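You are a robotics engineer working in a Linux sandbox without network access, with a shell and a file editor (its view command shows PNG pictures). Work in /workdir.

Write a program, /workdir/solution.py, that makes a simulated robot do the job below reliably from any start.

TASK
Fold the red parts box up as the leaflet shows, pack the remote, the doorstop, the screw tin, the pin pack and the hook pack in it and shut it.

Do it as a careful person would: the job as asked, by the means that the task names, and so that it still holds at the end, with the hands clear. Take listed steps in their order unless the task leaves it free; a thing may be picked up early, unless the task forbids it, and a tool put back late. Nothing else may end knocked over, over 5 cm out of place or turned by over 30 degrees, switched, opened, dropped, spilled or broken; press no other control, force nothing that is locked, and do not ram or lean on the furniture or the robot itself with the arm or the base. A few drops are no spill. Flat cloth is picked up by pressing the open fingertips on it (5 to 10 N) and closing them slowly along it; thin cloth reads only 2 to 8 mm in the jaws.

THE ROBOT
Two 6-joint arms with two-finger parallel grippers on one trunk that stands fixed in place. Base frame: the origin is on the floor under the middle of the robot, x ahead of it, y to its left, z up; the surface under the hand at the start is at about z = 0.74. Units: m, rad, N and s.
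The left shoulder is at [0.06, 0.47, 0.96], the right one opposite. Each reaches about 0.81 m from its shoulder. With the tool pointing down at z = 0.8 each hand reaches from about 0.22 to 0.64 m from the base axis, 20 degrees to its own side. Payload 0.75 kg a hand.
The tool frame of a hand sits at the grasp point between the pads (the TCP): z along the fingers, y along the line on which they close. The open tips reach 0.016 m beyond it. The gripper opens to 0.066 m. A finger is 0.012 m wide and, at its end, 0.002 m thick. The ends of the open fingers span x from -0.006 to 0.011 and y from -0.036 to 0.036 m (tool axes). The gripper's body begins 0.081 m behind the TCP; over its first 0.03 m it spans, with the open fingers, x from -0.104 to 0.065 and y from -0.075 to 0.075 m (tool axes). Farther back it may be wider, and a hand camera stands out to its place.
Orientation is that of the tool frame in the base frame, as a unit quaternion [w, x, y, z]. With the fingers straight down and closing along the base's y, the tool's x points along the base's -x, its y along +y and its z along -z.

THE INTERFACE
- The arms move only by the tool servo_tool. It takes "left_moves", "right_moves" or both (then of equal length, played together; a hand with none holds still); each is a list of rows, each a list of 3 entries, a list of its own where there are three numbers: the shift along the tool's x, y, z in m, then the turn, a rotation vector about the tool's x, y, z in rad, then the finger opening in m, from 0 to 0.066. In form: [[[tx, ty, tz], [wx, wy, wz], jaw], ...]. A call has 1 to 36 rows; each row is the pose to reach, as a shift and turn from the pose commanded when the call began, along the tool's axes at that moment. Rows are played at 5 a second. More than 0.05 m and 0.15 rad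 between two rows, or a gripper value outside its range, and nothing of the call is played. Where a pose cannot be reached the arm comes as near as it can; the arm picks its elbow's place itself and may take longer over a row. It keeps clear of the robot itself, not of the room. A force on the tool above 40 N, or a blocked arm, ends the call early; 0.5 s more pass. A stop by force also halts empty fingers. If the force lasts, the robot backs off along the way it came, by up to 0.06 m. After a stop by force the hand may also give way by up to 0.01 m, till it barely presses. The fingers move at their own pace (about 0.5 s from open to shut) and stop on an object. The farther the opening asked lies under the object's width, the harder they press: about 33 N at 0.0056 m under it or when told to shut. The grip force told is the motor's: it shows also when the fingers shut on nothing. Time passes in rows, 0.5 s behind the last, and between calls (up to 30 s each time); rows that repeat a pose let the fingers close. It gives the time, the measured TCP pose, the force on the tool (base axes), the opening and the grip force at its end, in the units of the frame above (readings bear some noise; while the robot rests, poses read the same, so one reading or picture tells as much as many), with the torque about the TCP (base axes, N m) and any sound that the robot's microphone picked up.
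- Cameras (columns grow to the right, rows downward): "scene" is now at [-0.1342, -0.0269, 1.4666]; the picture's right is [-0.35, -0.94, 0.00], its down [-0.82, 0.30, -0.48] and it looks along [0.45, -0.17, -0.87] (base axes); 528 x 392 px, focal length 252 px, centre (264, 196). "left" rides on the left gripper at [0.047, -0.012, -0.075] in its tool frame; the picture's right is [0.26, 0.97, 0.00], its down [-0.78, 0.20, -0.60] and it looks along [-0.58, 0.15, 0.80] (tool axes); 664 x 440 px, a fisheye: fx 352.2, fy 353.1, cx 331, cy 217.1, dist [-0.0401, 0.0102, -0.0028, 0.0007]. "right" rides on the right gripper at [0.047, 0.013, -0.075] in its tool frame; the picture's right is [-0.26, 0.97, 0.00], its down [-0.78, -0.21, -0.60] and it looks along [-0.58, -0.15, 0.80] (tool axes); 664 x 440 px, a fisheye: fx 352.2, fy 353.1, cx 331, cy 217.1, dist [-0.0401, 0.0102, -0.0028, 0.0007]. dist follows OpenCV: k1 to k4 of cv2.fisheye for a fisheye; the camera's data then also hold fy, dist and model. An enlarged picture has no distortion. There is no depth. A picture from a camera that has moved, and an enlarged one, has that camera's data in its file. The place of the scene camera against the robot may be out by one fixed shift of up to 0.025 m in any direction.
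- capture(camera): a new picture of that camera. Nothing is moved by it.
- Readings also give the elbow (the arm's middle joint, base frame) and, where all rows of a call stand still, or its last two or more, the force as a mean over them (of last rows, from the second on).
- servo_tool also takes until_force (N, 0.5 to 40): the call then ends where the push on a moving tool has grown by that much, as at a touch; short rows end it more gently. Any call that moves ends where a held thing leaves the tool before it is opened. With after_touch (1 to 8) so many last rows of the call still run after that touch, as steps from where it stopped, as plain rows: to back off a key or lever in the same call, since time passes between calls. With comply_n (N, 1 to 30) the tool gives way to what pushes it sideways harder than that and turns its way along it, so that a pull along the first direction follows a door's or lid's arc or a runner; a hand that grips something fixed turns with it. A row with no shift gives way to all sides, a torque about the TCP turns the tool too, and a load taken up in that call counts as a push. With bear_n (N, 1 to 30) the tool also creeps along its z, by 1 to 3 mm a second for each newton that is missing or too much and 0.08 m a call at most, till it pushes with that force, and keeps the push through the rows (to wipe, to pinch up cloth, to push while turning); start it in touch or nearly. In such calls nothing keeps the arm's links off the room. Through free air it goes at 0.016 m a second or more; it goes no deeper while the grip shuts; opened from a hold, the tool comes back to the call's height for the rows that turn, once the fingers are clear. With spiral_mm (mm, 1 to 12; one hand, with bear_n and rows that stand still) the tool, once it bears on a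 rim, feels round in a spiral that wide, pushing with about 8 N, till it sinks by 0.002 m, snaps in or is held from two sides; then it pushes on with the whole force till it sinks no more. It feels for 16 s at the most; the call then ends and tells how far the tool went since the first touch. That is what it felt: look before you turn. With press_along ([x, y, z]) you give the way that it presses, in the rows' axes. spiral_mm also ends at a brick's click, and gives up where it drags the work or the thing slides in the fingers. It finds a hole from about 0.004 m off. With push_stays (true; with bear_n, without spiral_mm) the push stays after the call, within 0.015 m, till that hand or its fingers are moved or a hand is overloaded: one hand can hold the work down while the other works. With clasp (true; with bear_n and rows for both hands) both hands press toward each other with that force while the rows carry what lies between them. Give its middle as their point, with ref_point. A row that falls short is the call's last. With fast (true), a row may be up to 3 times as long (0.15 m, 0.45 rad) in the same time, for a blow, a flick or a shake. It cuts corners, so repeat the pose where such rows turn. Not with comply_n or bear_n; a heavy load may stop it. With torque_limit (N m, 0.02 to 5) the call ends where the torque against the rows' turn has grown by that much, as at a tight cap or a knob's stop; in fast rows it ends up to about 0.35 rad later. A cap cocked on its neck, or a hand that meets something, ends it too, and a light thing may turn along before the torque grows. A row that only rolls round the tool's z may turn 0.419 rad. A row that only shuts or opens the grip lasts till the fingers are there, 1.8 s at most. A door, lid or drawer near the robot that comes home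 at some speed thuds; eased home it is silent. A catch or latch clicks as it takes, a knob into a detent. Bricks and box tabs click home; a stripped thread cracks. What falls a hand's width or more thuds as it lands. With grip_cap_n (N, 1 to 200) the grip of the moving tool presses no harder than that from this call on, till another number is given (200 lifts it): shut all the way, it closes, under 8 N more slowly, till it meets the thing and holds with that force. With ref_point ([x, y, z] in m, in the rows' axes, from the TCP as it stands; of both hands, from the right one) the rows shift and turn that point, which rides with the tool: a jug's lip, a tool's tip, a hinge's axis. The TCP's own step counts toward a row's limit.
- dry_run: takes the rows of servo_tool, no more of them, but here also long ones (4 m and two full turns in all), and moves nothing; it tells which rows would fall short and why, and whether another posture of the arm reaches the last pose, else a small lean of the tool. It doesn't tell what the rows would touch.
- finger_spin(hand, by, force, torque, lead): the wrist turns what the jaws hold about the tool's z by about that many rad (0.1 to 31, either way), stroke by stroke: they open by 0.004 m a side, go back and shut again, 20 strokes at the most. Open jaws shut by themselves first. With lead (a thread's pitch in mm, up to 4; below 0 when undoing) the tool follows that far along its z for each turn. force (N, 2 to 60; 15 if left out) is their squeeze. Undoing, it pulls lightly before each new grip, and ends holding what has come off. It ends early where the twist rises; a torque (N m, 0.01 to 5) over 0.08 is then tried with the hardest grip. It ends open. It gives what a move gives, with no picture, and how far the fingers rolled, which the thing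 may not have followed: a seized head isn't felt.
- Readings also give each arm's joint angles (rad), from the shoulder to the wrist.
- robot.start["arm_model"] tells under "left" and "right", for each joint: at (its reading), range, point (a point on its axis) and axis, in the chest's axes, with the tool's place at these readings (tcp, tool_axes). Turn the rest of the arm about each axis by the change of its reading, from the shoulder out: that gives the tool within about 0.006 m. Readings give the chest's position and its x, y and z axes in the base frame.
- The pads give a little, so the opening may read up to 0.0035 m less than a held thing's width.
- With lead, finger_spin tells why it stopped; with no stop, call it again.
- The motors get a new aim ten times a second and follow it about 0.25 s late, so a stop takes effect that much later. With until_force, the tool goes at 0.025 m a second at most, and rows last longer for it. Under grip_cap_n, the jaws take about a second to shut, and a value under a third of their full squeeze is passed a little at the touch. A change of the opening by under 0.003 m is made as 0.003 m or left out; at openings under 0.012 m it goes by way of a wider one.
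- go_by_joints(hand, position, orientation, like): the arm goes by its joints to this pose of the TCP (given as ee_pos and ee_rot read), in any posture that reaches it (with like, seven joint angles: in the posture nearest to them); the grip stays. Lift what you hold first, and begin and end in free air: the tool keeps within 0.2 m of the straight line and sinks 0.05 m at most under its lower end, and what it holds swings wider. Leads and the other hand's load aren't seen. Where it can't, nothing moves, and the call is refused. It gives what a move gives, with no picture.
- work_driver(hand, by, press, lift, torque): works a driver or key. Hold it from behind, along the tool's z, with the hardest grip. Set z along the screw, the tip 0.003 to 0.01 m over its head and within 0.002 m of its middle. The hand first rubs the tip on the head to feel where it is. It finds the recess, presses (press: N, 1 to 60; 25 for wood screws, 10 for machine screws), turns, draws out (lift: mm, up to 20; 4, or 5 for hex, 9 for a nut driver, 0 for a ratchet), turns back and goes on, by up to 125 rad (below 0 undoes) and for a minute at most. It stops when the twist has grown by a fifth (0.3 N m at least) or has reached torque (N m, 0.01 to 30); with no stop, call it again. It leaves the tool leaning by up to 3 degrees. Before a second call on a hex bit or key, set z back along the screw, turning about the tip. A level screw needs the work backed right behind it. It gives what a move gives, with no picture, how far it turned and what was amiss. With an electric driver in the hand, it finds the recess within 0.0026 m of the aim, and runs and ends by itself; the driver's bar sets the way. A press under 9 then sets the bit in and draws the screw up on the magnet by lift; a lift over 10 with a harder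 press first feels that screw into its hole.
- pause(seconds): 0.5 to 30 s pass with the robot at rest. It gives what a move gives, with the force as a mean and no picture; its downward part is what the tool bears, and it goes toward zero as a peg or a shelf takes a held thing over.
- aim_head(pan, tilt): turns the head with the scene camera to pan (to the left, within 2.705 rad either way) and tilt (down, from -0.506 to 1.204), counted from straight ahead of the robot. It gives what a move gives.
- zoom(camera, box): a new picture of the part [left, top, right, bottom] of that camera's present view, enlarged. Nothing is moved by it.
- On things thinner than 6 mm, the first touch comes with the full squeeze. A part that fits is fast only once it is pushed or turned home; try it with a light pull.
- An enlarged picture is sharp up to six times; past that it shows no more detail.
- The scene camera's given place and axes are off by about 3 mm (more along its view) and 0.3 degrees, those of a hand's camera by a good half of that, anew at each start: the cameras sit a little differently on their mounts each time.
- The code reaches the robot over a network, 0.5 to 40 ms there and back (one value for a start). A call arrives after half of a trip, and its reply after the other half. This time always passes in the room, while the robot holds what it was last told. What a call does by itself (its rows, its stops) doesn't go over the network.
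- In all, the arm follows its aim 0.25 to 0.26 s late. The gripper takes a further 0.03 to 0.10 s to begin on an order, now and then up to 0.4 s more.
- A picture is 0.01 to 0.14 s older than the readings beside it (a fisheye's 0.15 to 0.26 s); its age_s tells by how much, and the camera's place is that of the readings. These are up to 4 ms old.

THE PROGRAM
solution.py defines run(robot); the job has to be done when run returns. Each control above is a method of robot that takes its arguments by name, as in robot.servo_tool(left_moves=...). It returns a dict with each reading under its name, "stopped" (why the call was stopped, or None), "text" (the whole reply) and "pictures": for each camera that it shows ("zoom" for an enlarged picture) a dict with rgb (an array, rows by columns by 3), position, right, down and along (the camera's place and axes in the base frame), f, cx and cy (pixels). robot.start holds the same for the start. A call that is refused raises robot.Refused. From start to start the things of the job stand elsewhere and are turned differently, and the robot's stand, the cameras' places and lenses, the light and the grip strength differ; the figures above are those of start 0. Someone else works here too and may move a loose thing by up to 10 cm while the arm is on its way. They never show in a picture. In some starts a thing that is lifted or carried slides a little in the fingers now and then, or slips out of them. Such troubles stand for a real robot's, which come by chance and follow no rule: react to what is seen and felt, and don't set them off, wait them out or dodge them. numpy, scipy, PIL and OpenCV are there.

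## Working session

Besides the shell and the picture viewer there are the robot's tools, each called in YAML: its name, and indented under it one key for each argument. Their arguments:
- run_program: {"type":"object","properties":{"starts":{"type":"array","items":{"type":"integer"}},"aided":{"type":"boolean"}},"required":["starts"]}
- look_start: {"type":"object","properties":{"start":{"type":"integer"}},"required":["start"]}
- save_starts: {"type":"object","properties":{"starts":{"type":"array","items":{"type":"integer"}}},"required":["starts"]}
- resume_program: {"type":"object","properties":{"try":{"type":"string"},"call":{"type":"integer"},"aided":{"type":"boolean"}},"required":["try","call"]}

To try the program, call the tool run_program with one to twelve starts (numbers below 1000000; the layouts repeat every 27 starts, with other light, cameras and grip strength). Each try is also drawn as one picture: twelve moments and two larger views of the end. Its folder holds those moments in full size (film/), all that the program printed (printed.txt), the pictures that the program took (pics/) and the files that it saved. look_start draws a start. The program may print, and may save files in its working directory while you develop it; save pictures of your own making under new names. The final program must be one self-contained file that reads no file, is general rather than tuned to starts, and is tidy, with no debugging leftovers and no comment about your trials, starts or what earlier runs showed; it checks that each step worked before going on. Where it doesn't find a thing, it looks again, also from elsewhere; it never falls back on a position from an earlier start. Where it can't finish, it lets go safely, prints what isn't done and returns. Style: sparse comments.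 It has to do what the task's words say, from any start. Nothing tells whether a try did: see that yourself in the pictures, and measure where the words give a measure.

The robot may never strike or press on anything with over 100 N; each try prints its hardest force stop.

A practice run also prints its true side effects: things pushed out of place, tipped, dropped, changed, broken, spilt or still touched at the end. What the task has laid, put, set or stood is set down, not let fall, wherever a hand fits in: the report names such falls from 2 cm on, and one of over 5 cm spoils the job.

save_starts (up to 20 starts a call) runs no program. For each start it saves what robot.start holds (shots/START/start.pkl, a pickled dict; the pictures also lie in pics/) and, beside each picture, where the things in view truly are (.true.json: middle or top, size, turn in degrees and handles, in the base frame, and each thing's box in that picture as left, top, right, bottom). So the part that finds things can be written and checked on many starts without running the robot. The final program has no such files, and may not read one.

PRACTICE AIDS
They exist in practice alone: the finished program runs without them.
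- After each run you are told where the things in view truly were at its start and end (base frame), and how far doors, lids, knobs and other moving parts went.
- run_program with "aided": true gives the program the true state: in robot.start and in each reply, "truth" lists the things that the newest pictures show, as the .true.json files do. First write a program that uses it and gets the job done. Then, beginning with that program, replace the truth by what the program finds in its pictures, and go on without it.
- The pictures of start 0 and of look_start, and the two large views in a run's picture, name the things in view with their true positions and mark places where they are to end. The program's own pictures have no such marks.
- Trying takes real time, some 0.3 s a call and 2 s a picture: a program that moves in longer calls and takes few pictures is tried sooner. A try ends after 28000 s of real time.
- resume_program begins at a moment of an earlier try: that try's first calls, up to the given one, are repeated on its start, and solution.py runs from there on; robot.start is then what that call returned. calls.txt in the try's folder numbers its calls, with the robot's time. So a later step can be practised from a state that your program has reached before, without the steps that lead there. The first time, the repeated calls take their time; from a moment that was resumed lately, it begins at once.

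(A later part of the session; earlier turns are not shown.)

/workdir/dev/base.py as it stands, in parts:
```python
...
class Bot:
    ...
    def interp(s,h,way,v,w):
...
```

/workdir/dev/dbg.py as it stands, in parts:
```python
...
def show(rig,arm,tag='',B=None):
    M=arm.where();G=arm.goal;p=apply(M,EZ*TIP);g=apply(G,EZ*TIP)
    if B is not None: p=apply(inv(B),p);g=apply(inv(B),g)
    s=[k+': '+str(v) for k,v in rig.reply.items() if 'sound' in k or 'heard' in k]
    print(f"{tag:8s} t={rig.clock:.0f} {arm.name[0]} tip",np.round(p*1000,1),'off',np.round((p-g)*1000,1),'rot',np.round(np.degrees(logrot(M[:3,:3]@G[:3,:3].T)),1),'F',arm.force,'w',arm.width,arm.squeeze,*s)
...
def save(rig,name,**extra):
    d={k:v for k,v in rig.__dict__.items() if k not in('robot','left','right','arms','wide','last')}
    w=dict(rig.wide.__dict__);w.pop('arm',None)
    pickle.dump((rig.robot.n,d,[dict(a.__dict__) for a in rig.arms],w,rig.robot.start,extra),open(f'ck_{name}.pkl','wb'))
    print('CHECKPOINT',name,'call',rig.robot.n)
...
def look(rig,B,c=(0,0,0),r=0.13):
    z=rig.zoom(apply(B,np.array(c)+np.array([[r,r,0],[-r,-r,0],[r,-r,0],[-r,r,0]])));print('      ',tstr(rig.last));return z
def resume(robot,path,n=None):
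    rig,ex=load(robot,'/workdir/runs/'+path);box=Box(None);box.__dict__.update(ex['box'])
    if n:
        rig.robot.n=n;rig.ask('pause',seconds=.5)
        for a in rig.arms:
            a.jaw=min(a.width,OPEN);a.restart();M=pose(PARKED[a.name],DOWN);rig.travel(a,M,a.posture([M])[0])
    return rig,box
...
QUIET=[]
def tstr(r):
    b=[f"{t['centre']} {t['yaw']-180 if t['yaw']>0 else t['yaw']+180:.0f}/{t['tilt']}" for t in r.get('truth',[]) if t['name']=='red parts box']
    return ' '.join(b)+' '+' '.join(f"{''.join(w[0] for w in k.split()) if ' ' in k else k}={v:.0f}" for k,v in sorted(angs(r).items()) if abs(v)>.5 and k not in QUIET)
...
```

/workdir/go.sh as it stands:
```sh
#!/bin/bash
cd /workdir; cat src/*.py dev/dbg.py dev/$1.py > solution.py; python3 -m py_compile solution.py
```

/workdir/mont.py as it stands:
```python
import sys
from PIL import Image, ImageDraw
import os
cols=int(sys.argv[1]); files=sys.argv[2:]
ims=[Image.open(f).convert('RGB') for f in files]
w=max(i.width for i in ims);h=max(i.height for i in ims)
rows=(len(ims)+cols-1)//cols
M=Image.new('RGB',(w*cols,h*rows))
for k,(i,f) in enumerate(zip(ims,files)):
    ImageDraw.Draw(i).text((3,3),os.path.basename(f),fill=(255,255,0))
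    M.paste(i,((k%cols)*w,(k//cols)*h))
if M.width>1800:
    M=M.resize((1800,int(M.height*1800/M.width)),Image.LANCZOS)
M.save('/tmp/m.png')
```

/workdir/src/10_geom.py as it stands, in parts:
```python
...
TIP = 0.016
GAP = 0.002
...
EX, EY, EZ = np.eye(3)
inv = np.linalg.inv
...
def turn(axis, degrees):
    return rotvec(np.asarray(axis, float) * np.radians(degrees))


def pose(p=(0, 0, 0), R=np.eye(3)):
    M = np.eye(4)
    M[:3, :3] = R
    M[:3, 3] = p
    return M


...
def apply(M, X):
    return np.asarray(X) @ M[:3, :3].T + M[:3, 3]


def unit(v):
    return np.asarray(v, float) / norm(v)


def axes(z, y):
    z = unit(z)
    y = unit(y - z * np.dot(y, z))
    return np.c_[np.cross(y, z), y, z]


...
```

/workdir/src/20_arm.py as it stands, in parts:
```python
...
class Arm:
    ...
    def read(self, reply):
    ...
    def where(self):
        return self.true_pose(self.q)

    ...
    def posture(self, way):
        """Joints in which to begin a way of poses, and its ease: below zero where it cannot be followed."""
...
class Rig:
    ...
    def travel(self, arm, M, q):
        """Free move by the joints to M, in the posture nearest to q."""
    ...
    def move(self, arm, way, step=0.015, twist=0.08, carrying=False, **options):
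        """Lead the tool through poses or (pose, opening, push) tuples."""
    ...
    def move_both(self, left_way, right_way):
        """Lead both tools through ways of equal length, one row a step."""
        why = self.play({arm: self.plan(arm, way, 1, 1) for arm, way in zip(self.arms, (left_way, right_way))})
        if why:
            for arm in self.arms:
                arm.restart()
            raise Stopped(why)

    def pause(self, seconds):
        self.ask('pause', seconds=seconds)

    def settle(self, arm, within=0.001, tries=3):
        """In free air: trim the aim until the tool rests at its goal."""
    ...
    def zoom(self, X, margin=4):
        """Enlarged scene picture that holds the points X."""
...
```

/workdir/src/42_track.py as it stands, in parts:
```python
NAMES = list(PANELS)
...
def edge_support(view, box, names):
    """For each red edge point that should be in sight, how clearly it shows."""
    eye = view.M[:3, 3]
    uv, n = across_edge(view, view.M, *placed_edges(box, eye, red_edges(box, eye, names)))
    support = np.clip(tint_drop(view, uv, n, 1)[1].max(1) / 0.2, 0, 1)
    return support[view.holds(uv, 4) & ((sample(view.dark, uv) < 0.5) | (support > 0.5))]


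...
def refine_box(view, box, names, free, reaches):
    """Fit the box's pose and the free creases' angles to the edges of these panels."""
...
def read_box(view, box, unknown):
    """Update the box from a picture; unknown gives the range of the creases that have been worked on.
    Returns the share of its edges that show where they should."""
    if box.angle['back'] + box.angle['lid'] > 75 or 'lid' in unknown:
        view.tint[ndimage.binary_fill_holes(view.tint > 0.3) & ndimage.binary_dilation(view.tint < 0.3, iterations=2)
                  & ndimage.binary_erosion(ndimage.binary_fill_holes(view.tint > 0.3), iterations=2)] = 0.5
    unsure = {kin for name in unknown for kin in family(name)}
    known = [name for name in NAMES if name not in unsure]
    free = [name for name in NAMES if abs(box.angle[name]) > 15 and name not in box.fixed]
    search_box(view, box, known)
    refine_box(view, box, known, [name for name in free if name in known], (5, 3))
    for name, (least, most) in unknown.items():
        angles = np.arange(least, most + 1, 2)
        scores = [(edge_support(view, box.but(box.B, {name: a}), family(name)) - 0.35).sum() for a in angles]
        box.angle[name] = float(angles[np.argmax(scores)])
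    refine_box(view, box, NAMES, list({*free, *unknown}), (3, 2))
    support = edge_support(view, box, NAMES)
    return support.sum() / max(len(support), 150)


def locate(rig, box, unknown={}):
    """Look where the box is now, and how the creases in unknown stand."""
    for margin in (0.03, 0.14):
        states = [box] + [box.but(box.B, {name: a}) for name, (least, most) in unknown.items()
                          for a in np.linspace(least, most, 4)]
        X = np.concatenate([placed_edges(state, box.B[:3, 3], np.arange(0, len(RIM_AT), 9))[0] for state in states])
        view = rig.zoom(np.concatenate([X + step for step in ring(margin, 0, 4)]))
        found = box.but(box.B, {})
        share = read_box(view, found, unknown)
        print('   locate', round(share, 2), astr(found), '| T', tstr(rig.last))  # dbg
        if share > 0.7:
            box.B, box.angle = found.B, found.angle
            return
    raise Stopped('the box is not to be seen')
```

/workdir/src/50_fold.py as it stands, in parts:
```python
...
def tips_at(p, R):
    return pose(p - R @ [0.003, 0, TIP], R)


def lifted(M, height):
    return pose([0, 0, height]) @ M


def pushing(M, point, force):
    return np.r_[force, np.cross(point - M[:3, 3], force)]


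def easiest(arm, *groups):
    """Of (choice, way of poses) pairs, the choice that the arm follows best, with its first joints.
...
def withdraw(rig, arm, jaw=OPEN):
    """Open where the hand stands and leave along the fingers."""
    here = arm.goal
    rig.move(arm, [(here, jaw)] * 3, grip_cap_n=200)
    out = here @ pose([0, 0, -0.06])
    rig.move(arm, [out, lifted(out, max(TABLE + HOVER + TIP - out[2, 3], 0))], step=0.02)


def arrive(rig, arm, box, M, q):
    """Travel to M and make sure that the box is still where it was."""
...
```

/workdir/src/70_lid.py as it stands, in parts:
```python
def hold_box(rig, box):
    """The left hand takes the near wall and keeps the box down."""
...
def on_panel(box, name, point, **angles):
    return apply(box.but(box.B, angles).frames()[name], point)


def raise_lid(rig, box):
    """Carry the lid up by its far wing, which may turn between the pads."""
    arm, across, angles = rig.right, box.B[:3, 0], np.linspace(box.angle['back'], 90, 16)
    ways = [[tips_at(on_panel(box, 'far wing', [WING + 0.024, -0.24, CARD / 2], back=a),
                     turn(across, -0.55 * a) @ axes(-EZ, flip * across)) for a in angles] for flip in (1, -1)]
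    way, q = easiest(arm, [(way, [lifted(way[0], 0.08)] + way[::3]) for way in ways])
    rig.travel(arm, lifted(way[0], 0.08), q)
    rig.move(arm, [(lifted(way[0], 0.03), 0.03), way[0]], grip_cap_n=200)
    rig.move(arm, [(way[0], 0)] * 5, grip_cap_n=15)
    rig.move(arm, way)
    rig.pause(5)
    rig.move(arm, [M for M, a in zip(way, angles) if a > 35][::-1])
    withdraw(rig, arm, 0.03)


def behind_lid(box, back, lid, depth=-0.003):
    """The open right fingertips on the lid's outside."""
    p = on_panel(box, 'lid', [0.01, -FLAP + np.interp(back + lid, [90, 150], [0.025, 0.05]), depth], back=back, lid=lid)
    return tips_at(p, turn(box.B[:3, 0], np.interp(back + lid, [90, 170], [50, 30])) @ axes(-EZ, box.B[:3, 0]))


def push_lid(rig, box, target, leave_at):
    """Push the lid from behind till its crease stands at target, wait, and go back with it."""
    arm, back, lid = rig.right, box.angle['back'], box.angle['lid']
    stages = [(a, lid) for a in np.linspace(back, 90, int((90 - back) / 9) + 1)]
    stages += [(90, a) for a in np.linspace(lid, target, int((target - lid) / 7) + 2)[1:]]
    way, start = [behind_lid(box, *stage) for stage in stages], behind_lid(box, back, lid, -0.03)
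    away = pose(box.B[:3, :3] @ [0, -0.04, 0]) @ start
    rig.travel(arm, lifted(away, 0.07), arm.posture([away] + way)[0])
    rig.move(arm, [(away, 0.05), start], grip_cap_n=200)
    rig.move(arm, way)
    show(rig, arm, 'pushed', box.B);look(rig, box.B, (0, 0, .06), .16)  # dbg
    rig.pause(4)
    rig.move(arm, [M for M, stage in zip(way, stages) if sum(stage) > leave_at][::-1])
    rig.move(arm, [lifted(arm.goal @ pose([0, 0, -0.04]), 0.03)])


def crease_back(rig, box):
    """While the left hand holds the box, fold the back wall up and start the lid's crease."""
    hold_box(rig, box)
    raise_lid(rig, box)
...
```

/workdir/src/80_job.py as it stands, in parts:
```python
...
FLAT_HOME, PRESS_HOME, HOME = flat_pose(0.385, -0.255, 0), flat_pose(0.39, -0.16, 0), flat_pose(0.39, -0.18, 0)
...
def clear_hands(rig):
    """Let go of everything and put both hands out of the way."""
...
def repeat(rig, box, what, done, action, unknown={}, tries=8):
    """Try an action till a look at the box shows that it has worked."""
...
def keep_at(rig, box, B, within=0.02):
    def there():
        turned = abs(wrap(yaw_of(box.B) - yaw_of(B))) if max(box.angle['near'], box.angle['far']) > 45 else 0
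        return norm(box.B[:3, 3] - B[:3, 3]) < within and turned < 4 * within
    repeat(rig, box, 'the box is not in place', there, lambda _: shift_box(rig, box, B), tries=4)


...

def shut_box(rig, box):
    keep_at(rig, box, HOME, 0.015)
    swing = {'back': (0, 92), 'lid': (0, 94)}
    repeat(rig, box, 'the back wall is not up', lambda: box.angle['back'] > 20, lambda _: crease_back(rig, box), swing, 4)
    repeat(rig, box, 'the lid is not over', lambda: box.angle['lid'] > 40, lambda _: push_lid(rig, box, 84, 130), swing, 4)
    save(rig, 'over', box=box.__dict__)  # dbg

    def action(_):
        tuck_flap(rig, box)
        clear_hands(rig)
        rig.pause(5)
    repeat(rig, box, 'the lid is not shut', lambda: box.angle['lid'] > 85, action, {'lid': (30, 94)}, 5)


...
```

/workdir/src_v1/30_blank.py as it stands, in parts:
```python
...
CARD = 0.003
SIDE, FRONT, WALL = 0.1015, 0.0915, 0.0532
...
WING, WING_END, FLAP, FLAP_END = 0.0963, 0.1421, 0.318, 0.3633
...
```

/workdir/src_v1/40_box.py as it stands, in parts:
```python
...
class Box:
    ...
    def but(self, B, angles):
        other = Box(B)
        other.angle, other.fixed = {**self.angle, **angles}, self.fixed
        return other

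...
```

View /tmp/m.png

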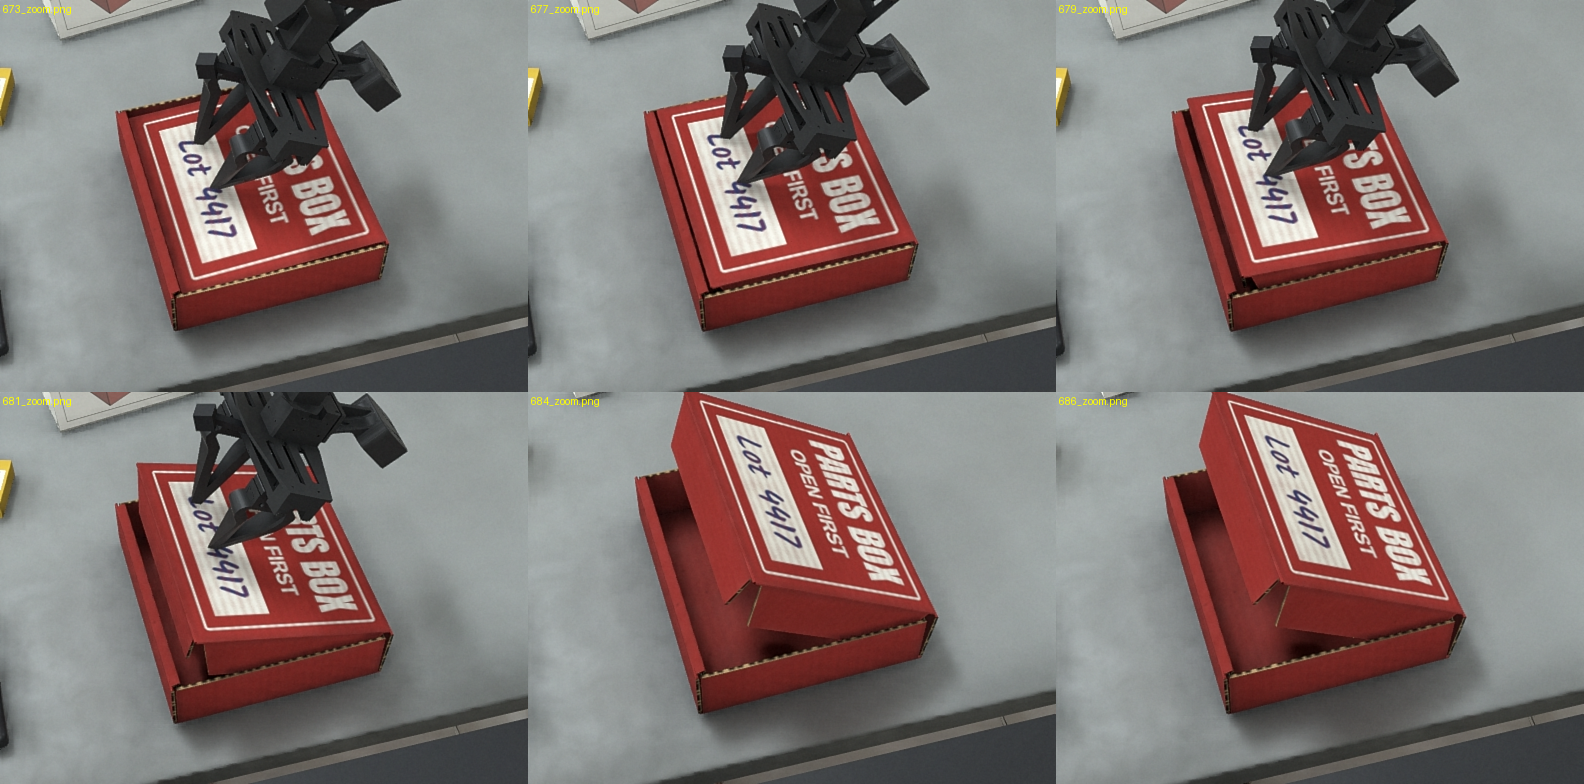

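```bash
cd /workdir; python3 - <<'E'
s=open('src/70_lid.py').read()
a=s.index('def raise_lid')
s=s[:a]+'''def raise_lid(rig, box):
    """While the left hand holds the box, carry the lid up by its far wing, which may turn between the pads."""
    hold_box(rig, box)
    arm, across, angles = rig.right, box.B[:3, 0], np.linspace(box.angle['back'], 90, 16)
    ways = [[tips_at(on_panel(box, 'far wing', [WING + 0.024, -0.24, CARD / 2], back=a),
                     turn(across, -0.55 * a) @ axes(-EZ, flip * across)) for a in angles] for flip in (1, -1)]
    way, q = easiest(arm, [(way, [lifted(way[0], 0.08)] + way[::3]) for way in ways])
    rig.travel(arm, lifted(way[0], 0.08), q)
    rig.move(arm, [(lifted(way[0], 0.03), 0.03), way[0]], grip_cap_n=200)
    rig.move(arm, [(way[0], 0)] * 5, grip_cap_n=15)
    rig.move(arm, way)
    rig.pause(5)
    rig.move(arm, [M for M, a in zip(way, angles) if a > 35][::-1])
    withdraw(rig, arm, 0.03)
    withdraw(rig, rig.left, 0.025)
    clear_hands(rig)


def behind_lid(box, back, lid, depth=-0.003):
    """The open right fingertips on the lid's outside."""
    p = on_panel(box, 'lid', [0.01, -FLAP + np.interp(back + lid, [90, 150], [0.025, 0.05]), depth], back=back, lid=lid)
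    return tips_at(p, turn(box.B[:3, 0], np.interp(back + lid, [90, 170], [50, 30])) @ axes(-EZ, box.B[:3, 0]))


def from_front(box, p, tilt=55):
    return tips_at(p, turn(box.B[:3, 0], -tilt) @ axes(-EZ, box.B[:3, 1]))


def lower_lid(rig, box, target):
    """The left fingertips stop the box from sliding while the right ones push the lid over; they stay on it."""
    left, right = rig.arms
    back, lid, ahead = box.angle['back'], box.angle['lid'], box.B[:3, 1]
    stop = from_front(box, apply(box.B, [0, FRONT + 0.005, 0.036]))
    before = pose(0.04 * ahead) @ stop
    arrive(rig, left, box, lifted(before, 0.07), left.posture([before, stop])[0])
    rig.move(left, [(before, 0.003), stop], grip_cap_n=200)
    stages = [(a, lid) for a in np.linspace(back, 90, int((90 - back) / 9) + 1)]
    stages += [(90, a) for a in np.linspace(lid, target, int(abs(target - lid) / 7) + 2)[1:]]
    way, start = [behind_lid(box, *stage) for stage in stages], behind_lid(box, back, lid, -0.03)
    away = pose(-0.04 * ahead) @ start
    rig.travel(right, lifted(away, 0.07), right.posture([away] + way)[0])
    rig.move(right, [(away, 0.05), start], grip_cap_n=200)
    rig.move(right, way + way[-1:] * 10)
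    show(rig, right, 'pushed', box.B);look(rig, box.B, (0, 0, .06), .16)  # dbg
    rig.move(left, [pose(0.06 * ahead) @ stop, pose(0.07 * ahead + 0.08 * EZ) @ stop])


def close_lid(rig, box):
    """The left hand takes the lid over by its flap, bends that in against the right hand and leads it into the box."""
    left, right = rig.arms
    lid = 69
    lower_lid(rig, box, lid + 1)
    locate(rig, box, {'back': (84, 90), 'lid': (lid - 6, lid + 6)})
    save(rig, 'held', box=box.__dict__)  # dbg
    along, ahead, flap = box.B[:3, 0], box.B[:3, 1], box.angle['flap']
    backing = apply(box.B, [0, -FRONT - CARD / 2, 0.04])
    R = turn(along, 35) @ axes(-EZ, along)
    behind = pose(backing - R @ [0.009 if R[2, 0] > 0 else -0.001, 0, TIP], R)

    def on_flap(lid, flap, force=0., off=0.):
        p = on_panel(box, 'flap', [0, -FLAP - 0.026, -0.002 - off], back=90, lid=lid, flap=flap)
        return from_front(box, p), 0.003, pushing(from_front(box, p), p, force * unit(backing + 0.012 * EZ - p))

    def bear(stages):
        rig.move_both([on_flap(*stage) for stage in stages],
                      [(behind, 0.05, pushing(behind, backing, stage[2] * ahead)) for stage in stages])

    def too_wide(stage):
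        return (left.where() - on_flap(*stage)[0] - right.where() + behind)[:3, 3] @ ahead

    rig.move(left, [on_flap(lid, flap, 0, 0.025), on_flap(lid, flap, 0, 0.008)])
    rig.settle(left)
    rig.move(left, [on_flap(lid, flap)] * 2, step=0.004)
    show(rig, left, 'on flap', box.B);look(rig, box.B, (0, 0, .06), .15)  # dbg
    rig.move(right, [lifted(right.goal, 0.025), pose(0.06 * EZ - 0.03 * ahead) @ behind, pose(-0.025 * ahead) @ behind])
    rig.move(right, [behind] * 2, step=0.006)
    show(rig, right, 'behind', box.B);look(rig, box.B, (0, 0, .06), .15)  # dbg
    more, stage = 0, (lid, flap, 0)
    for angle in [*np.linspace(flap, 110, 4)[1:], 110, 110]:
        next_stage = (lid, angle, np.clip(0.23 * (angle - flap) + more, 0, 22))
        bear([*np.linspace(stage, next_stage, 5)[1:], next_stage])
        stage, more = next_stage, more + 550 * too_wide(next_stage)
        print('   tuck', np.round(stage, 1), round(too_wide(stage) * 1000, 1));show(rig, left, '', box.B);show(rig, right, '', box.B);look(rig, box.B, (0, 0, .06), .15)  # dbg
    down = (79, *stage[1:])
    bear([*np.linspace(stage, down, 8)[1:], down, down])
    show(rig, left, 'down', box.B);look(rig, box.B, (0, 0, .06), .15)  # dbg
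    bear(np.linspace((*down, 0), (79, 90, 0, 0.015), 6)[1:])
    look(rig, box.B, (0, 0, .06), .15)  # dbg
    top = apply(box.B, [0, 0.05, 0.056])
    M = from_front(box, top, 35)
    rig.move(left, [lifted(on_flap(79, 90, 0, 0.02)[0], 0.06), lifted(M, 0.05)])
    rig.move(left, [lifted(M, 0.004), (M, 0.003, pushing(M, top, -8 * EZ))] + [(M, 0.003, pushing(M, top, -14 * EZ))] * 8, step=0.006)
    show(rig, left, 'home', box.B);look(rig, box.B, (0, 0, .06), .15)  # dbg
    rig.move(left, [M, lifted(M, 0.02), lifted(M, 0.12)], step=0.012)
    rig.move(right, [pose(-0.03 * ahead) @ behind, pose(0.08 * EZ - 0.06 * ahead) @ behind])
    clear_hands(rig)
    rig.pause(5)
'''
open('src/70_lid.py','w').write(s)
s=open('src/80_job.py').read()
a=s.index('def shut_box');b=s.index('STEPS = ')
s=s[:a]+'''def shut_box(rig, box):
    keep_at(rig, box, HOME, 0.015)
    repeat(rig, box, 'the back wall is not up', lambda: box.angle['back'] > 20, lambda _: raise_lid(rig, box), {'back': (0, 70)}, 4)
    save(rig, 'raised', box=box.__dict__)  # dbg
    repeat(rig, box, 'the lid is not shut', lambda: min(box.angle['back'], box.angle['lid']) > 85, lambda _: close_lid(rig, box),
           {'back': (24, 90), 'lid': (0, 94)}, 1)


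'''+s[b:]
open('src/80_job.py','w').write(s)
s=open('src/42_track.py').read()
a=s.index('    for name, (least, most) in unknown.items():\n        angles');b=s.index('    refine_box(view, box, NAMES')
s=s[:a]+'''    if unknown:
        ranges = [np.arange(least, most + 1., 6 if name == 'back' and 'lid' in unknown else 2) for name, (least, most) in unknown.items()]
        box.angle = max((box.but(box.B, dict(zip(unknown, angles))) for angles in itertools.product(*ranges)),
                        key=lambda state: (edge_support(view, state, unsure) - 0.35).sum()).angle
'''+s[b:]
s=s.replace('''        states = [box] + [box.but(box.B, {name: a}) for name, (least, most) in unknown.items()
                          for a in np.linspace(least, most, 4)]
''','''        states = [box.but(box.B, dict(zip(unknown, angles))) for angles in itertools.product(*(np.linspace(*r, 4) for r in unknown.values()))]
''')
open('src/42_track.py','w').write(s)
E
./go.sh e31
```

```text
(no output)
```

resume_program:
  try: "060_start4"
  call: 766
  aided: true

```text
start 4: the program ran to its end; ended at 1341 s after 57 calls; force stops 0; side effects: none; picture: runs/062_start4/film.png
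truly, at the start (base frame, m): red parts box middle [0.404, -0.175, 0.741], turned 174.0 degrees; remote middle [0.368, 0.081, 0.749], turned 91.0 degrees; red parts box inside top [0.404, -0.177, 0.743], turned 174.0 degrees; doorstop middle [0.33, 0.168, 0.751], turned -145.0 degrees; screw tin middle [0.478, 0.163, 0.75], turned -118.0 degrees; pin pack middle [0.584, 0.048, 0.75], turned 72.0 degrees; hook pack middle [0.697, 0.181, 0.75], turned 92.0 degrees; red parts box right side middle [0.277, -0.162, 0.741], turned to 0.0 degrees (shut 90.0, open 0.0); red parts box right front ear middle [0.289, -0.045, 0.741], turned to -0.0 degrees (shut 90.0, open 0.0); red parts box front wall middle [0.416, -0.057, 0.741], turned to -0.0 degrees (shut 90.0, open 0.0); red parts box right back ear middle [0.265, -0.279, 0.741], turned to 0.0 degrees (shut 90.0, open 0.0); red parts box back wall middle [0.393, -0.293, 0.741], turned to -0.0 degrees (shut 90.0, open 0.0); red parts box wall top middle [0.419, -0.027, 0.741], turned to -0.0 degrees (shut 90.0, open 0.0); red parts box inner wall middle [0.422, 0.002, 0.741], turned to -0.0 degrees (shut 90.0, open 0.0); red parts box left side middle [0.532, -0.188, 0.741], turned to 0.0 degrees (shut 90.0, open 0.0); red parts box left front ear middle [0.544, -0.071, 0.741], turned to -0.0 degrees (shut 90.0, open 0.0)
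truly, at the end (base frame, m): red parts box middle [0.395, -0.149, 0.741], turned -179.0 degrees; remote middle [0.453, -0.15, 0.752], turned 3.0 degrees; red parts box inside top [0.395, -0.151, 0.743], turned -179.0 degrees; doorstop middle [0.396, -0.129, 0.754], turned 90.0 degrees; screw tin middle [0.401, -0.205, 0.753], turned 135.0 degrees; pin pack middle [0.343, -0.115, 0.753], turned 1.0 degrees; hook pack middle [0.341, -0.189, 0.753], turned 1.0 degrees; tension knob middle [0.33, 0.43, 0.752], turned 90.0 degrees; top hub middle [0.33, 0.34, 0.756], turned 90.0 degrees; worn brake middle [0.33, 0.525, 0.756], turned 90.0 degrees; red parts box lid flap middle [0.396, -0.271, 0.965], turned to 62.7 degrees (shut 90.0, open 0.0); new brake middle [0.44, 0.34, 0.756], turned 90.0 degrees; film dispenser stand middle [0.455, 0.475, 0.817], turned -90.0 degrees; red parts box lid middle [0.397, -0.284, 0.867], turned to 38.2 degrees (shut 90.0, open 0.0); red parts box right lid wing middle [0.3, -0.265, 0.872], turned to 92.4 degrees (shut 90.0, open 0.0); narrow film roll middle [0.54, 0.34, 0.79], turned 90.0 degrees
truly, parts that move: red parts box right side turns from 90 (shut) to 0 (open) degrees: 0 at the start, 0 to 88.6 on the way, 88.6 at the end; red parts box right front ear turns from 90 (shut) to 0 (open) degrees: -0 at the start, -0 to 89.9 on the way, 89.9 at the end; red parts box front wall turns from 90 (shut) to 0 (open) degrees: -0 at the start, -0 to 89.6 on the way, 89.6 at the end; red parts box right back ear turns from 90 (shut) to 0 (open) degrees: 0 at the start, 0 to 90 on the way, 90 at the end; red parts box back wall turns from 90 (shut) to 0 (open) degrees: -0 at the start, -0 to 90.5 on the way, 47.4 at the end; red parts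 box wall top turns from 90 (shut) to 0 (open) degrees: -0 at the start, -0 to 78.7 on the way, 78.7 at the end; red parts box inner wall turns from 90 (shut) to 0 (open) degrees: -0 at the start, -0 to 100.4 on the way, 100.4 at the end; red parts box left side turns from 90 (shut) to 0 (open) degrees: 0 at the start, 0 to 88.6 on the way, 88.6 at the end
.741] 0/0 far=89 fw=90 flap=62 lid=68 nw=92
CHECKPOINT held call 793
on flap  t=1301 l tip [  3.   91.3 102.4] off [-0.  -1.   0.2] rot [0.  0.  0.1] F [-7.3  8.6  4.6] w 0.0036 0.2
       [0.396, -0.175, 0.741] 0/0 fw=90 flap=62 lid=68 nw=92
behind   t=1307 r tip [   1.8 -104.1   33.8] off [ 1.8 -3.8 -1.1] rot [-0.   0.  -0.2] F [-6.5 -4.4  5.1] w 0.0501 0.1
       [0.396, -0.175, 0.741] 0/0 back=90 flap=64 lid=67
   tuck [69.  78.2  3.7] -3.6
         t=1309 l tip [ 2.  84.5 98.6] off [-1.  -2.9  1.9] rot [-0.4 -0.1  0.1] F [-6.2 10.2  5.3] w 0.0036 0.1
         t=1309 r tip [  1.3 -99.5  34.5] off [ 1.3  0.9 -0.4] rot [ 0.2 -0.2  0. ] F [-3.2 -6.   1.3] w 0.0501 0.1
       [0.395, -0.171, 0.741] 0/0 back=90 flap=86 lid=66
   tuck [69.  94.1  5.3] -22.4
         t=1310 l tip [-16.2  69.3  93.5] off [-19.2 -11.9   0.7] rot [-0.   0.1 -1.8] F [-7.2  9.2  3.2] w 0.0036 0.1
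         t=1310 r tip [ -4.5 -89.9  34.4] off [-4.5 10.5 -0.4] rot [0.1 0.3 1.1] F [-3.8 -3.5  1.1] w 0.0501 0.1
       [0.395, -0.15, 0.741] 1/0 back=74 lid=42
   tuck [ 69. 110.   0.] -3.7
         t=1312 l tip [-0.3 72.2 90.1] off [-3.3 -2.2 -0.7] rot [ 0.2  0.1 -0.3] F [-6.9  8.1  4.3] w 0.0036 0.1
         t=1312 r tip [  0.9 -98.8  34.4] off [ 0.9  1.5 -0.4] rot [ 0.2 -0.1  0.2] F [-0.4 -0.9  2.8] w 0.0501 0.1
       [0.395, -0.15, 0.741] 1/0 back=63 lid=41
   tuck [ 69. 110.   0.] -3.4
         t=1313 l tip [ 0.7 72.4 90.4] off [-2.3 -2.  -0.4] rot [ 0.1  0.1 -0.2] F [-6.9  8.7  3.9] w 0.0036 0.1
         t=1313 r tip [  0.9 -98.9  34.4] off [ 0.9  1.5 -0.4] rot [ 0.2 -0.1  0.2] F [-0.8 -0.7  0.4] w 0.0501 0.0
       [0.395, -0.15, 0.741] 1/0 back=63 lid=41
   tuck [ 69. 110.   0.] -3.6
         t=1315 l tip [ 0.8 72.2 90.4] off [-2.2 -2.1 -0.4] rot [ 0.1  0.1 -0.2] F [-3.6  5.   3.3] w 0.0036 0.1
         t=1315 r tip [  1.  -98.9  34.4] off [ 1.   1.5 -0.4] rot [ 0.2 -0.2  0.2] F [-0.8 -0.4  0.1] w 0.0501 0.0
       [0.395, -0.15, 0.741] 1/0 back=63 lid=41
down     t=1317 l tip [ 0.1 78.  58.9] off [-2.9 -0.1 -2.5] rot [ 0.3  0.2 -0.3] F [-3.6  3.4  4.3] w 0.0036 0.1
       [0.395, -0.15, 0.741] 1/0 back=62 lid=41
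       [0.395, -0.15, 0.741] 1/0 back=62 lid=41
home     t=1326 l tip [-5.  59.7 27.4] off [ -8.    9.7 -28.6] rot [ 2.8  1.4 -0.6] F [ 2.  -3.4  5.7] w 0.0025 0.0
       [0.395, -0.15, 0.741] 1/0 back=62 lid=41
   locate 0.87 [ 0.391 -0.151] 0.9 back=46 lid=40 near=87 nbe=92 far=89 fbe=90 | T [0.395, -0.149, 0.741] 1/0 flap=63 lid=38 nw=92
GIVEN UP the lid is not shut
```

```bash
cd /workdir; head -14 runs/062_start4/printed.txt | cut -c1-200; d=runs/062_start4; ls $d/pics | grep png | tr '\n' ' '; python3 mont.py 3 $(ls $d/pics/*.png | sort -V | tail -n 14 | head -6)
```

```text
STEP the back wall is not up 0 t=1230
   locate 0.94 [ 0.393 -0.177] -0.4 near=87 nbe=91 far=89 fbe=90 | T [0.398, -0.176, 0.741] 0/0 far=89 near=89
   locate 0.96 [ 0.392 -0.176] -0.3 back=31 near=87 nbe=92 far=89 fbe=90 | T [0.396, -0.175, 0.741] 0/0 fw=90 flap=62 lid=-1 nw=92
CHECKPOINT raised call 783
STEP the lid is not shut 0 t=1274
   locate 0.96 [ 0.392 -0.176] -0.3 back=31 near=87 nbe=91 far=89 fbe=90 | T [0.396, -0.175, 0.741] 0/0 far=89 near=89
pushed   t=1294 r tip [ 11.1  20.6 100.3] off [1.1 0.2 0.8] rot [-0.1 -0.   0. ] F [-4.1 -3.6  2.9] w 0.0504 0.6
       [0.396, -0.175, 0.741] 0/0 fw=90 flap=62 lid=68 nw=92
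   locate 0.8 [ 0.392 -0.173] -0.5 back=86 lid=73 near=88 nbe=89 far=88 fbe=91 | T [0.396, -0.175, 0.741] 0/0 far=89 fw=90 flap=62 lid=68 nw=92
CHECKPOINT held call 793
on flap  t=1301 l tip [  3.   91.3 102.4] off [-0.  -1.   0.2] rot [0.  0.  0.1] F [-7.3  8.6  4.6] w 0.0036 0.2
       [0.396, -0.175, 0.741] 0/0 fw=90 flap=62 lid=68 nw=92
behind   t=1307 r tip [   1.8 -104.1   33.8] off [ 1.8 -3.8 -1.1] rot [-0.   0.  -0.2] F [-6.5 -4.4  5.1] w 0.0501 0.1
       [0.396, -0.175, 0.741] 0/0 back=90 flap=64 lid=67
839_zoom.png 841_zoom.png 856_zoom.png 858_zoom.png 864_zoom.png 866_zoom.png 871_zoom.png 874_zoom.png 876_zoom.png 878_zoom.png 880_zoom.png 882_zoom.png 884_zoom.png 886_zoom.png 888_zoom.png 891_zoom.png 897_zoom.png 
```

View /tmp/m.png

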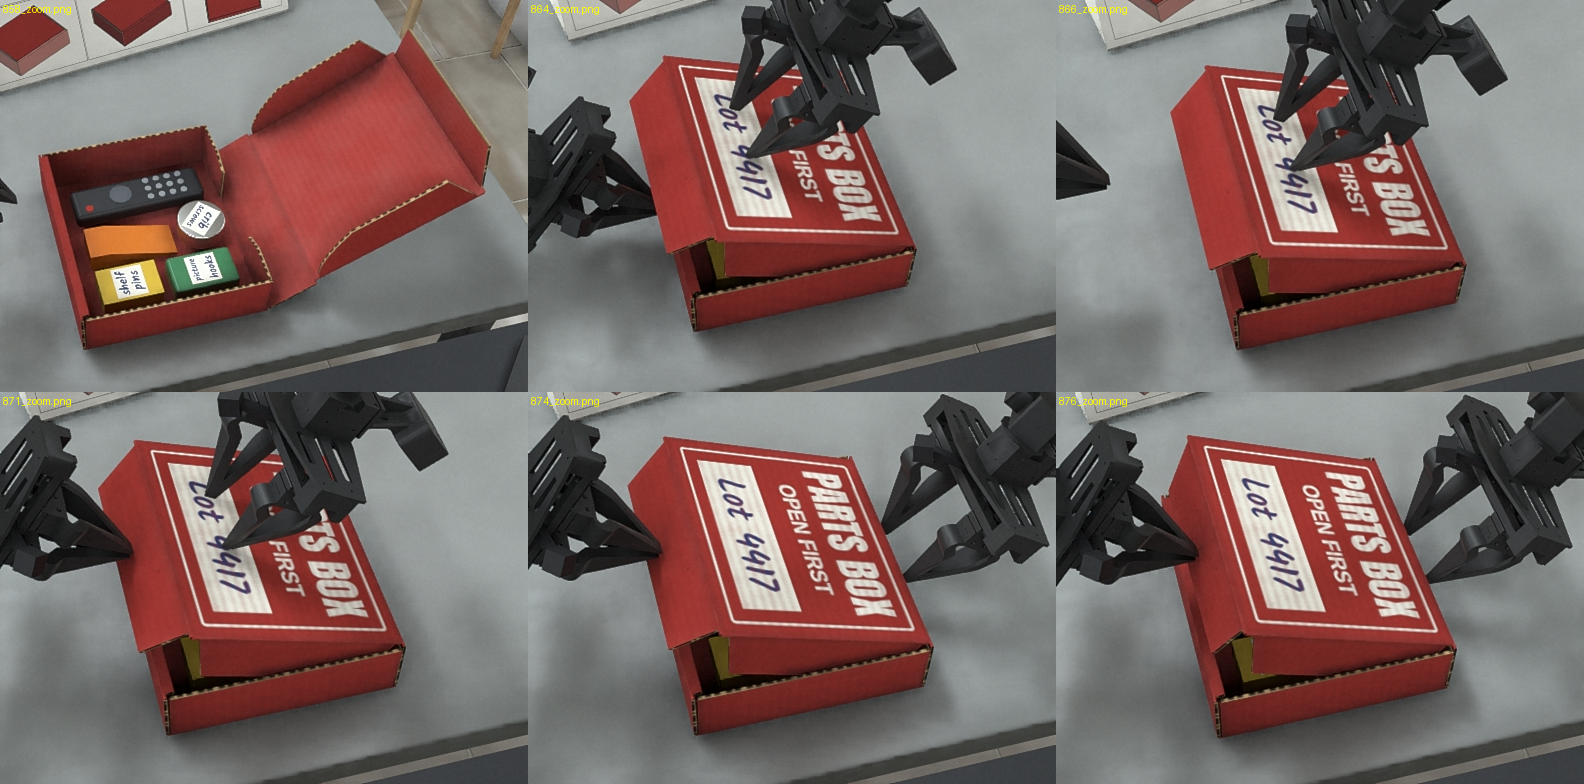

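```bash
cd /workdir; cat > dev/e32.py <<'E'
def run(robot):
    rig,box=resume(robot,'062_start4/ck_held.pkl')
    QUIET.extend(['front','inner','top','near front ear','far front ear','near back ear','far back ear','near','far','near wing','far wing'])
    left, right = rig.arms;lid=69
    along, ahead, flap = box.B[:3, 0], box.B[:3, 1], box.angle['flap']
    backing = apply(box.B, [0, -FRONT - CARD / 2, 0.04])
    R = turn(along, 35) @ axes(-EZ, along)
    behind = pose(backing - R @ [0.009 if R[2, 0] > 0 else -0.001, 0, TIP], R)
    def on_flap(lid, flap, force=0., off=0.):
        p = on_panel(box, 'flap', [0, -FLAP - 0.026, -0.002 - off], back=90, lid=lid, flap=flap)
        return from_front(box, p), 0.003, pushing(from_front(box, p), p, force * unit(backing + 0.012 * EZ - p))
    def bear(stages):
        rig.move_both([on_flap(*stage) for stage in stages],
                      [(behind, 0.05, pushing(behind, backing, stage[2] * ahead)) for stage in stages])
    def rep(tag):
        l=apply(inv(box.B)@left.where(),[.003,0,TIP]);dl=(left.where()-left.goal)[:3,3];dr=(right.where()-right.goal)[:3,3]
        z=rig.zoom(apply(box.B,np.array([[.1,.12,.1],[-.1,0,.05]])))
        print(tag,'tip',np.round(l*1000,1),'L',np.round(dl*1000,1),'R',np.round(dr*1000,1),tstr(rig.last))
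    rig.move(left, [on_flap(lid, flap, 0, 0.025), on_flap(lid, flap, 0, 0.008)])
    rig.settle(left)
    rig.move(left, [on_flap(lid, flap)] * 2, step=0.004)
    rig.move(right, [lifted(right.goal, 0.025), pose(0.06 * EZ - 0.03 * ahead) @ behind, pose(-0.025 * ahead) @ behind])
    rig.move(right, [behind] * 2, step=0.006)
    rep('behind');save(rig,'behind',box=box.__dict__)
    stage=(lid,flap,0)
    for a in np.arange(68,111,6):
        nxt=(lid,a,0.11*(a-flap));bear([*np.linspace(stage,nxt,3)[1:],nxt]);stage=nxt;rep(str(np.round(stage,1)))
    for l in (72,75,78,81):
        nxt=(l,*stage[1:]);bear([*np.linspace(stage,nxt,3)[1:],nxt]);stage=nxt;rep(str(np.round(stage,1)))
E
./go.sh e32
```

```text
(no output)
```

resume_program:
  try: "062_start4"
  call: 793
  aided: true

```text
start 4: the program ran to its end; ended at 1320 s after 29 calls; force stops 0; side effects: parts box back is still touched; picture: runs/063_start4/film.png
truly, at the start (base frame, m): red parts box middle [0.404, -0.175, 0.741], turned 174.0 degrees; remote middle [0.368, 0.081, 0.749], turned 91.0 degrees; red parts box inside top [0.404, -0.177, 0.743], turned 174.0 degrees; doorstop middle [0.33, 0.168, 0.751], turned -145.0 degrees; screw tin middle [0.478, 0.163, 0.75], turned -118.0 degrees; pin pack middle [0.584, 0.048, 0.75], turned 72.0 degrees; hook pack middle [0.697, 0.181, 0.75], turned 92.0 degrees; red parts box right side middle [0.277, -0.162, 0.741], turned to 0.0 degrees (shut 90.0, open 0.0); red parts box right front ear middle [0.289, -0.045, 0.741], turned to -0.0 degrees (shut 90.0, open 0.0); red parts box front wall middle [0.416, -0.057, 0.741], turned to -0.0 degrees (shut 90.0, open 0.0); red parts box right back ear middle [0.265, -0.279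, 0.741], turned to 0.0 degrees (shut 90.0, open 0.0); red parts box back wall middle [0.393, -0.293, 0.741], turned to -0.0 degrees (shut 90.0, open 0.0); red parts box wall top middle [0.419, -0.027, 0.741], turned to -0.0 degrees (shut 90.0, open 0.0); red parts box inner wall middle [0.422, 0.002, 0.741], turned to -0.0 degrees (shut 90.0, open 0.0); red parts box left side middle [0.532, -0.188, 0.741], turned to 0.0 degrees (shut 90.0, open 0.0); red parts box left front ear middle [0.544, -0.071, 0.741], turned to -0.0 degrees (shut 90.0, open 0.0)
truly, at the end (base frame, m): red parts box middle [0.396, -0.149, 0.741], turned -179.0 degrees; remote middle [0.454, -0.15, 0.752], turned 3.0 degrees; red parts box inside top [0.396, -0.151, 0.743], turned -179.0 degrees; doorstop middle [0.397, -0.129, 0.754], turned 90.0 degrees; screw tin middle [0.402, -0.205, 0.753], turned 135.0 degrees; pin pack middle [0.344, -0.115, 0.753], turned 1.0 degrees; hook pack middle [0.342, -0.189, 0.753], turned 1.0 degrees; red parts box back wall middle [0.397, -0.248, 0.767], turned to 74.1 degrees (shut 90.0, open 0.0); red parts box wall top middle [0.395, -0.061, 0.795], turned to 78.7 degrees (shut 90.0, open 0.0); red parts box inner wall middle [0.395, -0.064, 0.77], turned to 100.4 degrees (shut 90.0, open 0.0); red parts box front wall middle [0.395, -0.057, 0.768], turned to 89.6 degrees (shut 90.0, open 0.0); red parts box right back ear middle [0.324, -0.238, 0.769], turned to 90.0 degrees (shut 90.0, open 0.0); red parts box left back ear middle [0.47, -0.237, 0.769], turned to 89.5 degrees (shut 90.0, open 0.0); red parts box lid middle [0.397, -0.217, 0.871], turned to 41.7 degrees (shut 90.0, open 0.0); red parts box right side middle [0.294, -0.15, 0.768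], turned to 88.6 degrees (shut 90.0, open 0.0); red parts box left side middle [0.498, -0.148, 0.768], turned to 88.6 degrees (shut 90.0, open 0.0)
truly, parts that move: red parts box right side turns from 90 (shut) to 0 (open) degrees: 0 at the start, 0 to 88.6 on the way, 88.6 at the end; red parts box right front ear turns from 90 (shut) to 0 (open) degrees: -0 at the start, -0 to 89.9 on the way, 89.9 at the end; red parts box front wall turns from 90 (shut) to 0 (open) degrees: -0 at the start, -0 to 89.6 on the way, 89.6 at the end; red parts box right back ear turns from 90 (shut) to 0 (open) degrees: 0 at the start, 0 to 90 on the way, 90 at the end; red parts box back wall turns from 90 (shut) to 0 (open) degrees: -0 at the start, -0 to 90.5 on the way, 74.1 at the end; red parts box wall top turns from 90 (shut) to 0 (open) degrees: -0 at the start, -0 to 78.7 on the way, 78.7 at the end; red parts box inner wall turns from 90 (shut) to 0 (open) degrees: -0 at the start, -0 to 100.4 on the way, 100.4 at the end; red parts box left side turns from 90 (shut) to 0 (open) degrees: 0 at the start, 0 to 88.6 on the way, 88.6 at the end
behind tip [  0.9  91.2 104. ] L [ 0.9 -1.   1.8] R [ 1.6 -3.8 -1. ] [0.396, -0.175, 0.741] 0/0 back=90 flap=64 lid=67
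CHECKPOINT behind call 798
[69.  68.   0.6] tip [  1.2  90.6 102.5] L [ 1.2 -0.   2.3] R [ 1.4 -3.  -0.9] [0.396, -0.174, 0.741] 0/0 back=90 flap=67 lid=67
[69.  74.   1.3] tip [ 0.7 88.3 99.2] L [ 0.6 -0.5  1.1] R [ 2.1 -2.  -0.7] [0.396, -0.173, 0.741] -1/0 back=90 flap=74 lid=67
[69.  80.   1.9] tip [ 1.2 85.5 98.2] L [ 1.1 -1.2  1.8] R [ 1.9 -1.3 -0.8] [0.396, -0.173, 0.741] -1/0 back=90 flap=81 lid=66
[69.  86.   2.6] tip [ 0.7 83.6 97.1] L [ 0.6 -0.9  2.4] R [ 1.1 -1.  -0.9] [0.396, -0.172, 0.741] 0/0 back=90 flap=86 lid=66
[69.  92.   3.3] tip [-11.7  74.5  93.9] L [-11.5  -7.6   0.6] R [-1.3  5.1 -0.2] [0.396, -0.157, 0.741] 0/0 back=78 lid=43
[69.  98.   3.9] tip [-13.9  70.7  94. ] L [-13.6  -8.9   1.7] R [-1.8  6.5 -0.2] [0.396, -0.154, 0.741] 0/0 back=74 lid=42
[ 69.  104.    4.6] tip [-15.2  67.   92.6] L [-14.9 -10.    1.3] R [-2.9  8.1  0.5] [0.396, -0.152, 0.741] 0/0 back=74 lid=42
[ 69.  110.    5.2] tip [-18.6  61.9  91.8] L [-18.3 -12.3   1. ] R [-3.8 10.1  0.5] [0.396, -0.149, 0.741] 1/0 back=74 lid=42
[ 72.  110.    5.2] tip [-20.5  63.2  83.6] L [-20.1 -12.7   1.5] R [-3.7 10.2  0.5] [0.396, -0.149, 0.741] 1/0 back=74 lid=42
[ 75.  110.    5.2] tip [-21.5  63.9  74.5] L [-21.1 -13.2   1.2] R [-3.7 10.2  0.6] [0.396, -0.149, 0.741] 1/0 back=74 lid=42
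[ 78.  110.    5.2] tip [-21.6  64.8  67.2] L [-21.2 -13.1   2.7] R [-3.7 10.3  0.6] [0.396, -0.149, 0.741] 1/0 back=74 lid=42
[ 81.  110.    5.2] tip [-21.9  65.6  58.1] L [-21.5 -12.6   2.5] R [-3.7 10.3  0.6] [0.396, -0.149, 0.741] 1/0 back=74 lid=42
```

```bash
cd /workdir; cat > dev/e32.py <<'E'
def run(robot):
    rig,box=resume(robot,'062_start4/ck_held.pkl')
    QUIET.extend(['front','inner','top','near front ear','far front ear','near back ear','far back ear','near','far','near wing','far wing'])
    left, right = rig.arms;lid=69
    along, ahead, flap = box.B[:3, 0], box.B[:3, 1], box.angle['flap']
    backing = apply(box.B, [0, -FRONT - CARD / 2, 0.04])
    R = turn(along, 35) @ axes(-EZ, along)
    behind = pose(backing - R @ [0.009 if R[2, 0] > 0 else -0.001, 0, TIP], R)
    gap=.031
    def on_flap(lid, flap, force=0., off=0.):
        p = on_panel(box, 'flap', [0, -FLAP - 0.026, -0.001 - off], back=90, lid=lid, flap=flap)
        M=from_front(box,p,45)@pose([0,-gap/2,0])
        return M, gap-GAP, pushing(M, p, force * unit(backing + 0.012 * EZ - p))
    def on_lid(lid,force=0.,tilt=35,gap=.055):
        p = on_panel(box, 'lid', [0, -FLAP + 0.02, -0.001], back=90, lid=lid)
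        M=from_front(box,p,tilt)@pose([0,gap/2,0])
        return M, gap-GAP, pushing(M,p,-force*EZ)
    def bear(stages):
        rig.move_both([on_flap(*stage) for stage in stages],
                      [(behind, 0.05, pushing(behind, backing, stage[2] * ahead)) for stage in stages])
    def rep(tag):
        l=apply(inv(box.B)@left.where(),[.003,0,TIP]);dl=(left.where()-left.goal)[:3,3];dr=(right.where()-right.goal)[:3,3]
        z=rig.zoom(apply(box.B,np.array([[.1,.12,.1],[-.1,0,.05]])))
        print(tag,'tip',np.round(l*1000,1),'L',np.round(dl*1000,1),'R',np.round(dr*1000,1),left.width,left.force,tstr(rig.last))
    print(left.goal[:3,1])
    rig.move(left, [on_flap(lid, flap, 0, 0.025), on_flap(lid, flap, 0, 0.008)])
    rig.settle(left)
    rig.move(left, [on_flap(lid, flap)] * 2, step=0.004)
    rig.move(right, [lifted(right.goal, 0.025), pose(0.06 * EZ - 0.03 * ahead) @ behind, pose(-0.025 * ahead) @ behind])
    rig.move(right, [behind] * 2, step=0.006)
    rep('behind');save(rig,'behind',box=box.__dict__)
    stage=(lid,flap,0)
    for a in np.arange(72,113,10):
        nxt=(lid,a,0.11*(a-flap));bear([*np.linspace(stage,nxt,4)[1:],nxt]);stage=nxt;rep(str(np.round(stage,1)))
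    for l in (73,76,78):
        nxt=(l,*stage[1:]);bear([*np.linspace(stage,nxt,3)[1:],nxt]);stage=nxt;rep(str(np.round(stage,1)))
    bear(np.linspace(stage,(78,95,0),5)[1:]);rep('eased')
    rig.move(left,[on_lid(78)]*2);rep('on lid')
    for l,f in((83,2),(87,3),(90,4),(90,8),(90,12)):
        rig.move(left,[on_lid(l,f)]*3,step=.005);rep(f'{l} {f}')
    rig.move(right, [pose(-0.03 * ahead) @ behind, pose(0.08 * EZ - 0.06 * ahead) @ behind]);rep('right off')
    rig.move(left,[on_lid(90),on_lid(86),lifted(on_lid(86)[0],.08)]);rep('off')
    clear_hands(rig);rig.pause(20);look(rig,box.B,(0,0,.03),.13);locate(rig,box,{'back': (24, 90), 'lid': (0, 94)})
E
./go.sh e32
```

```text
(no output)
```

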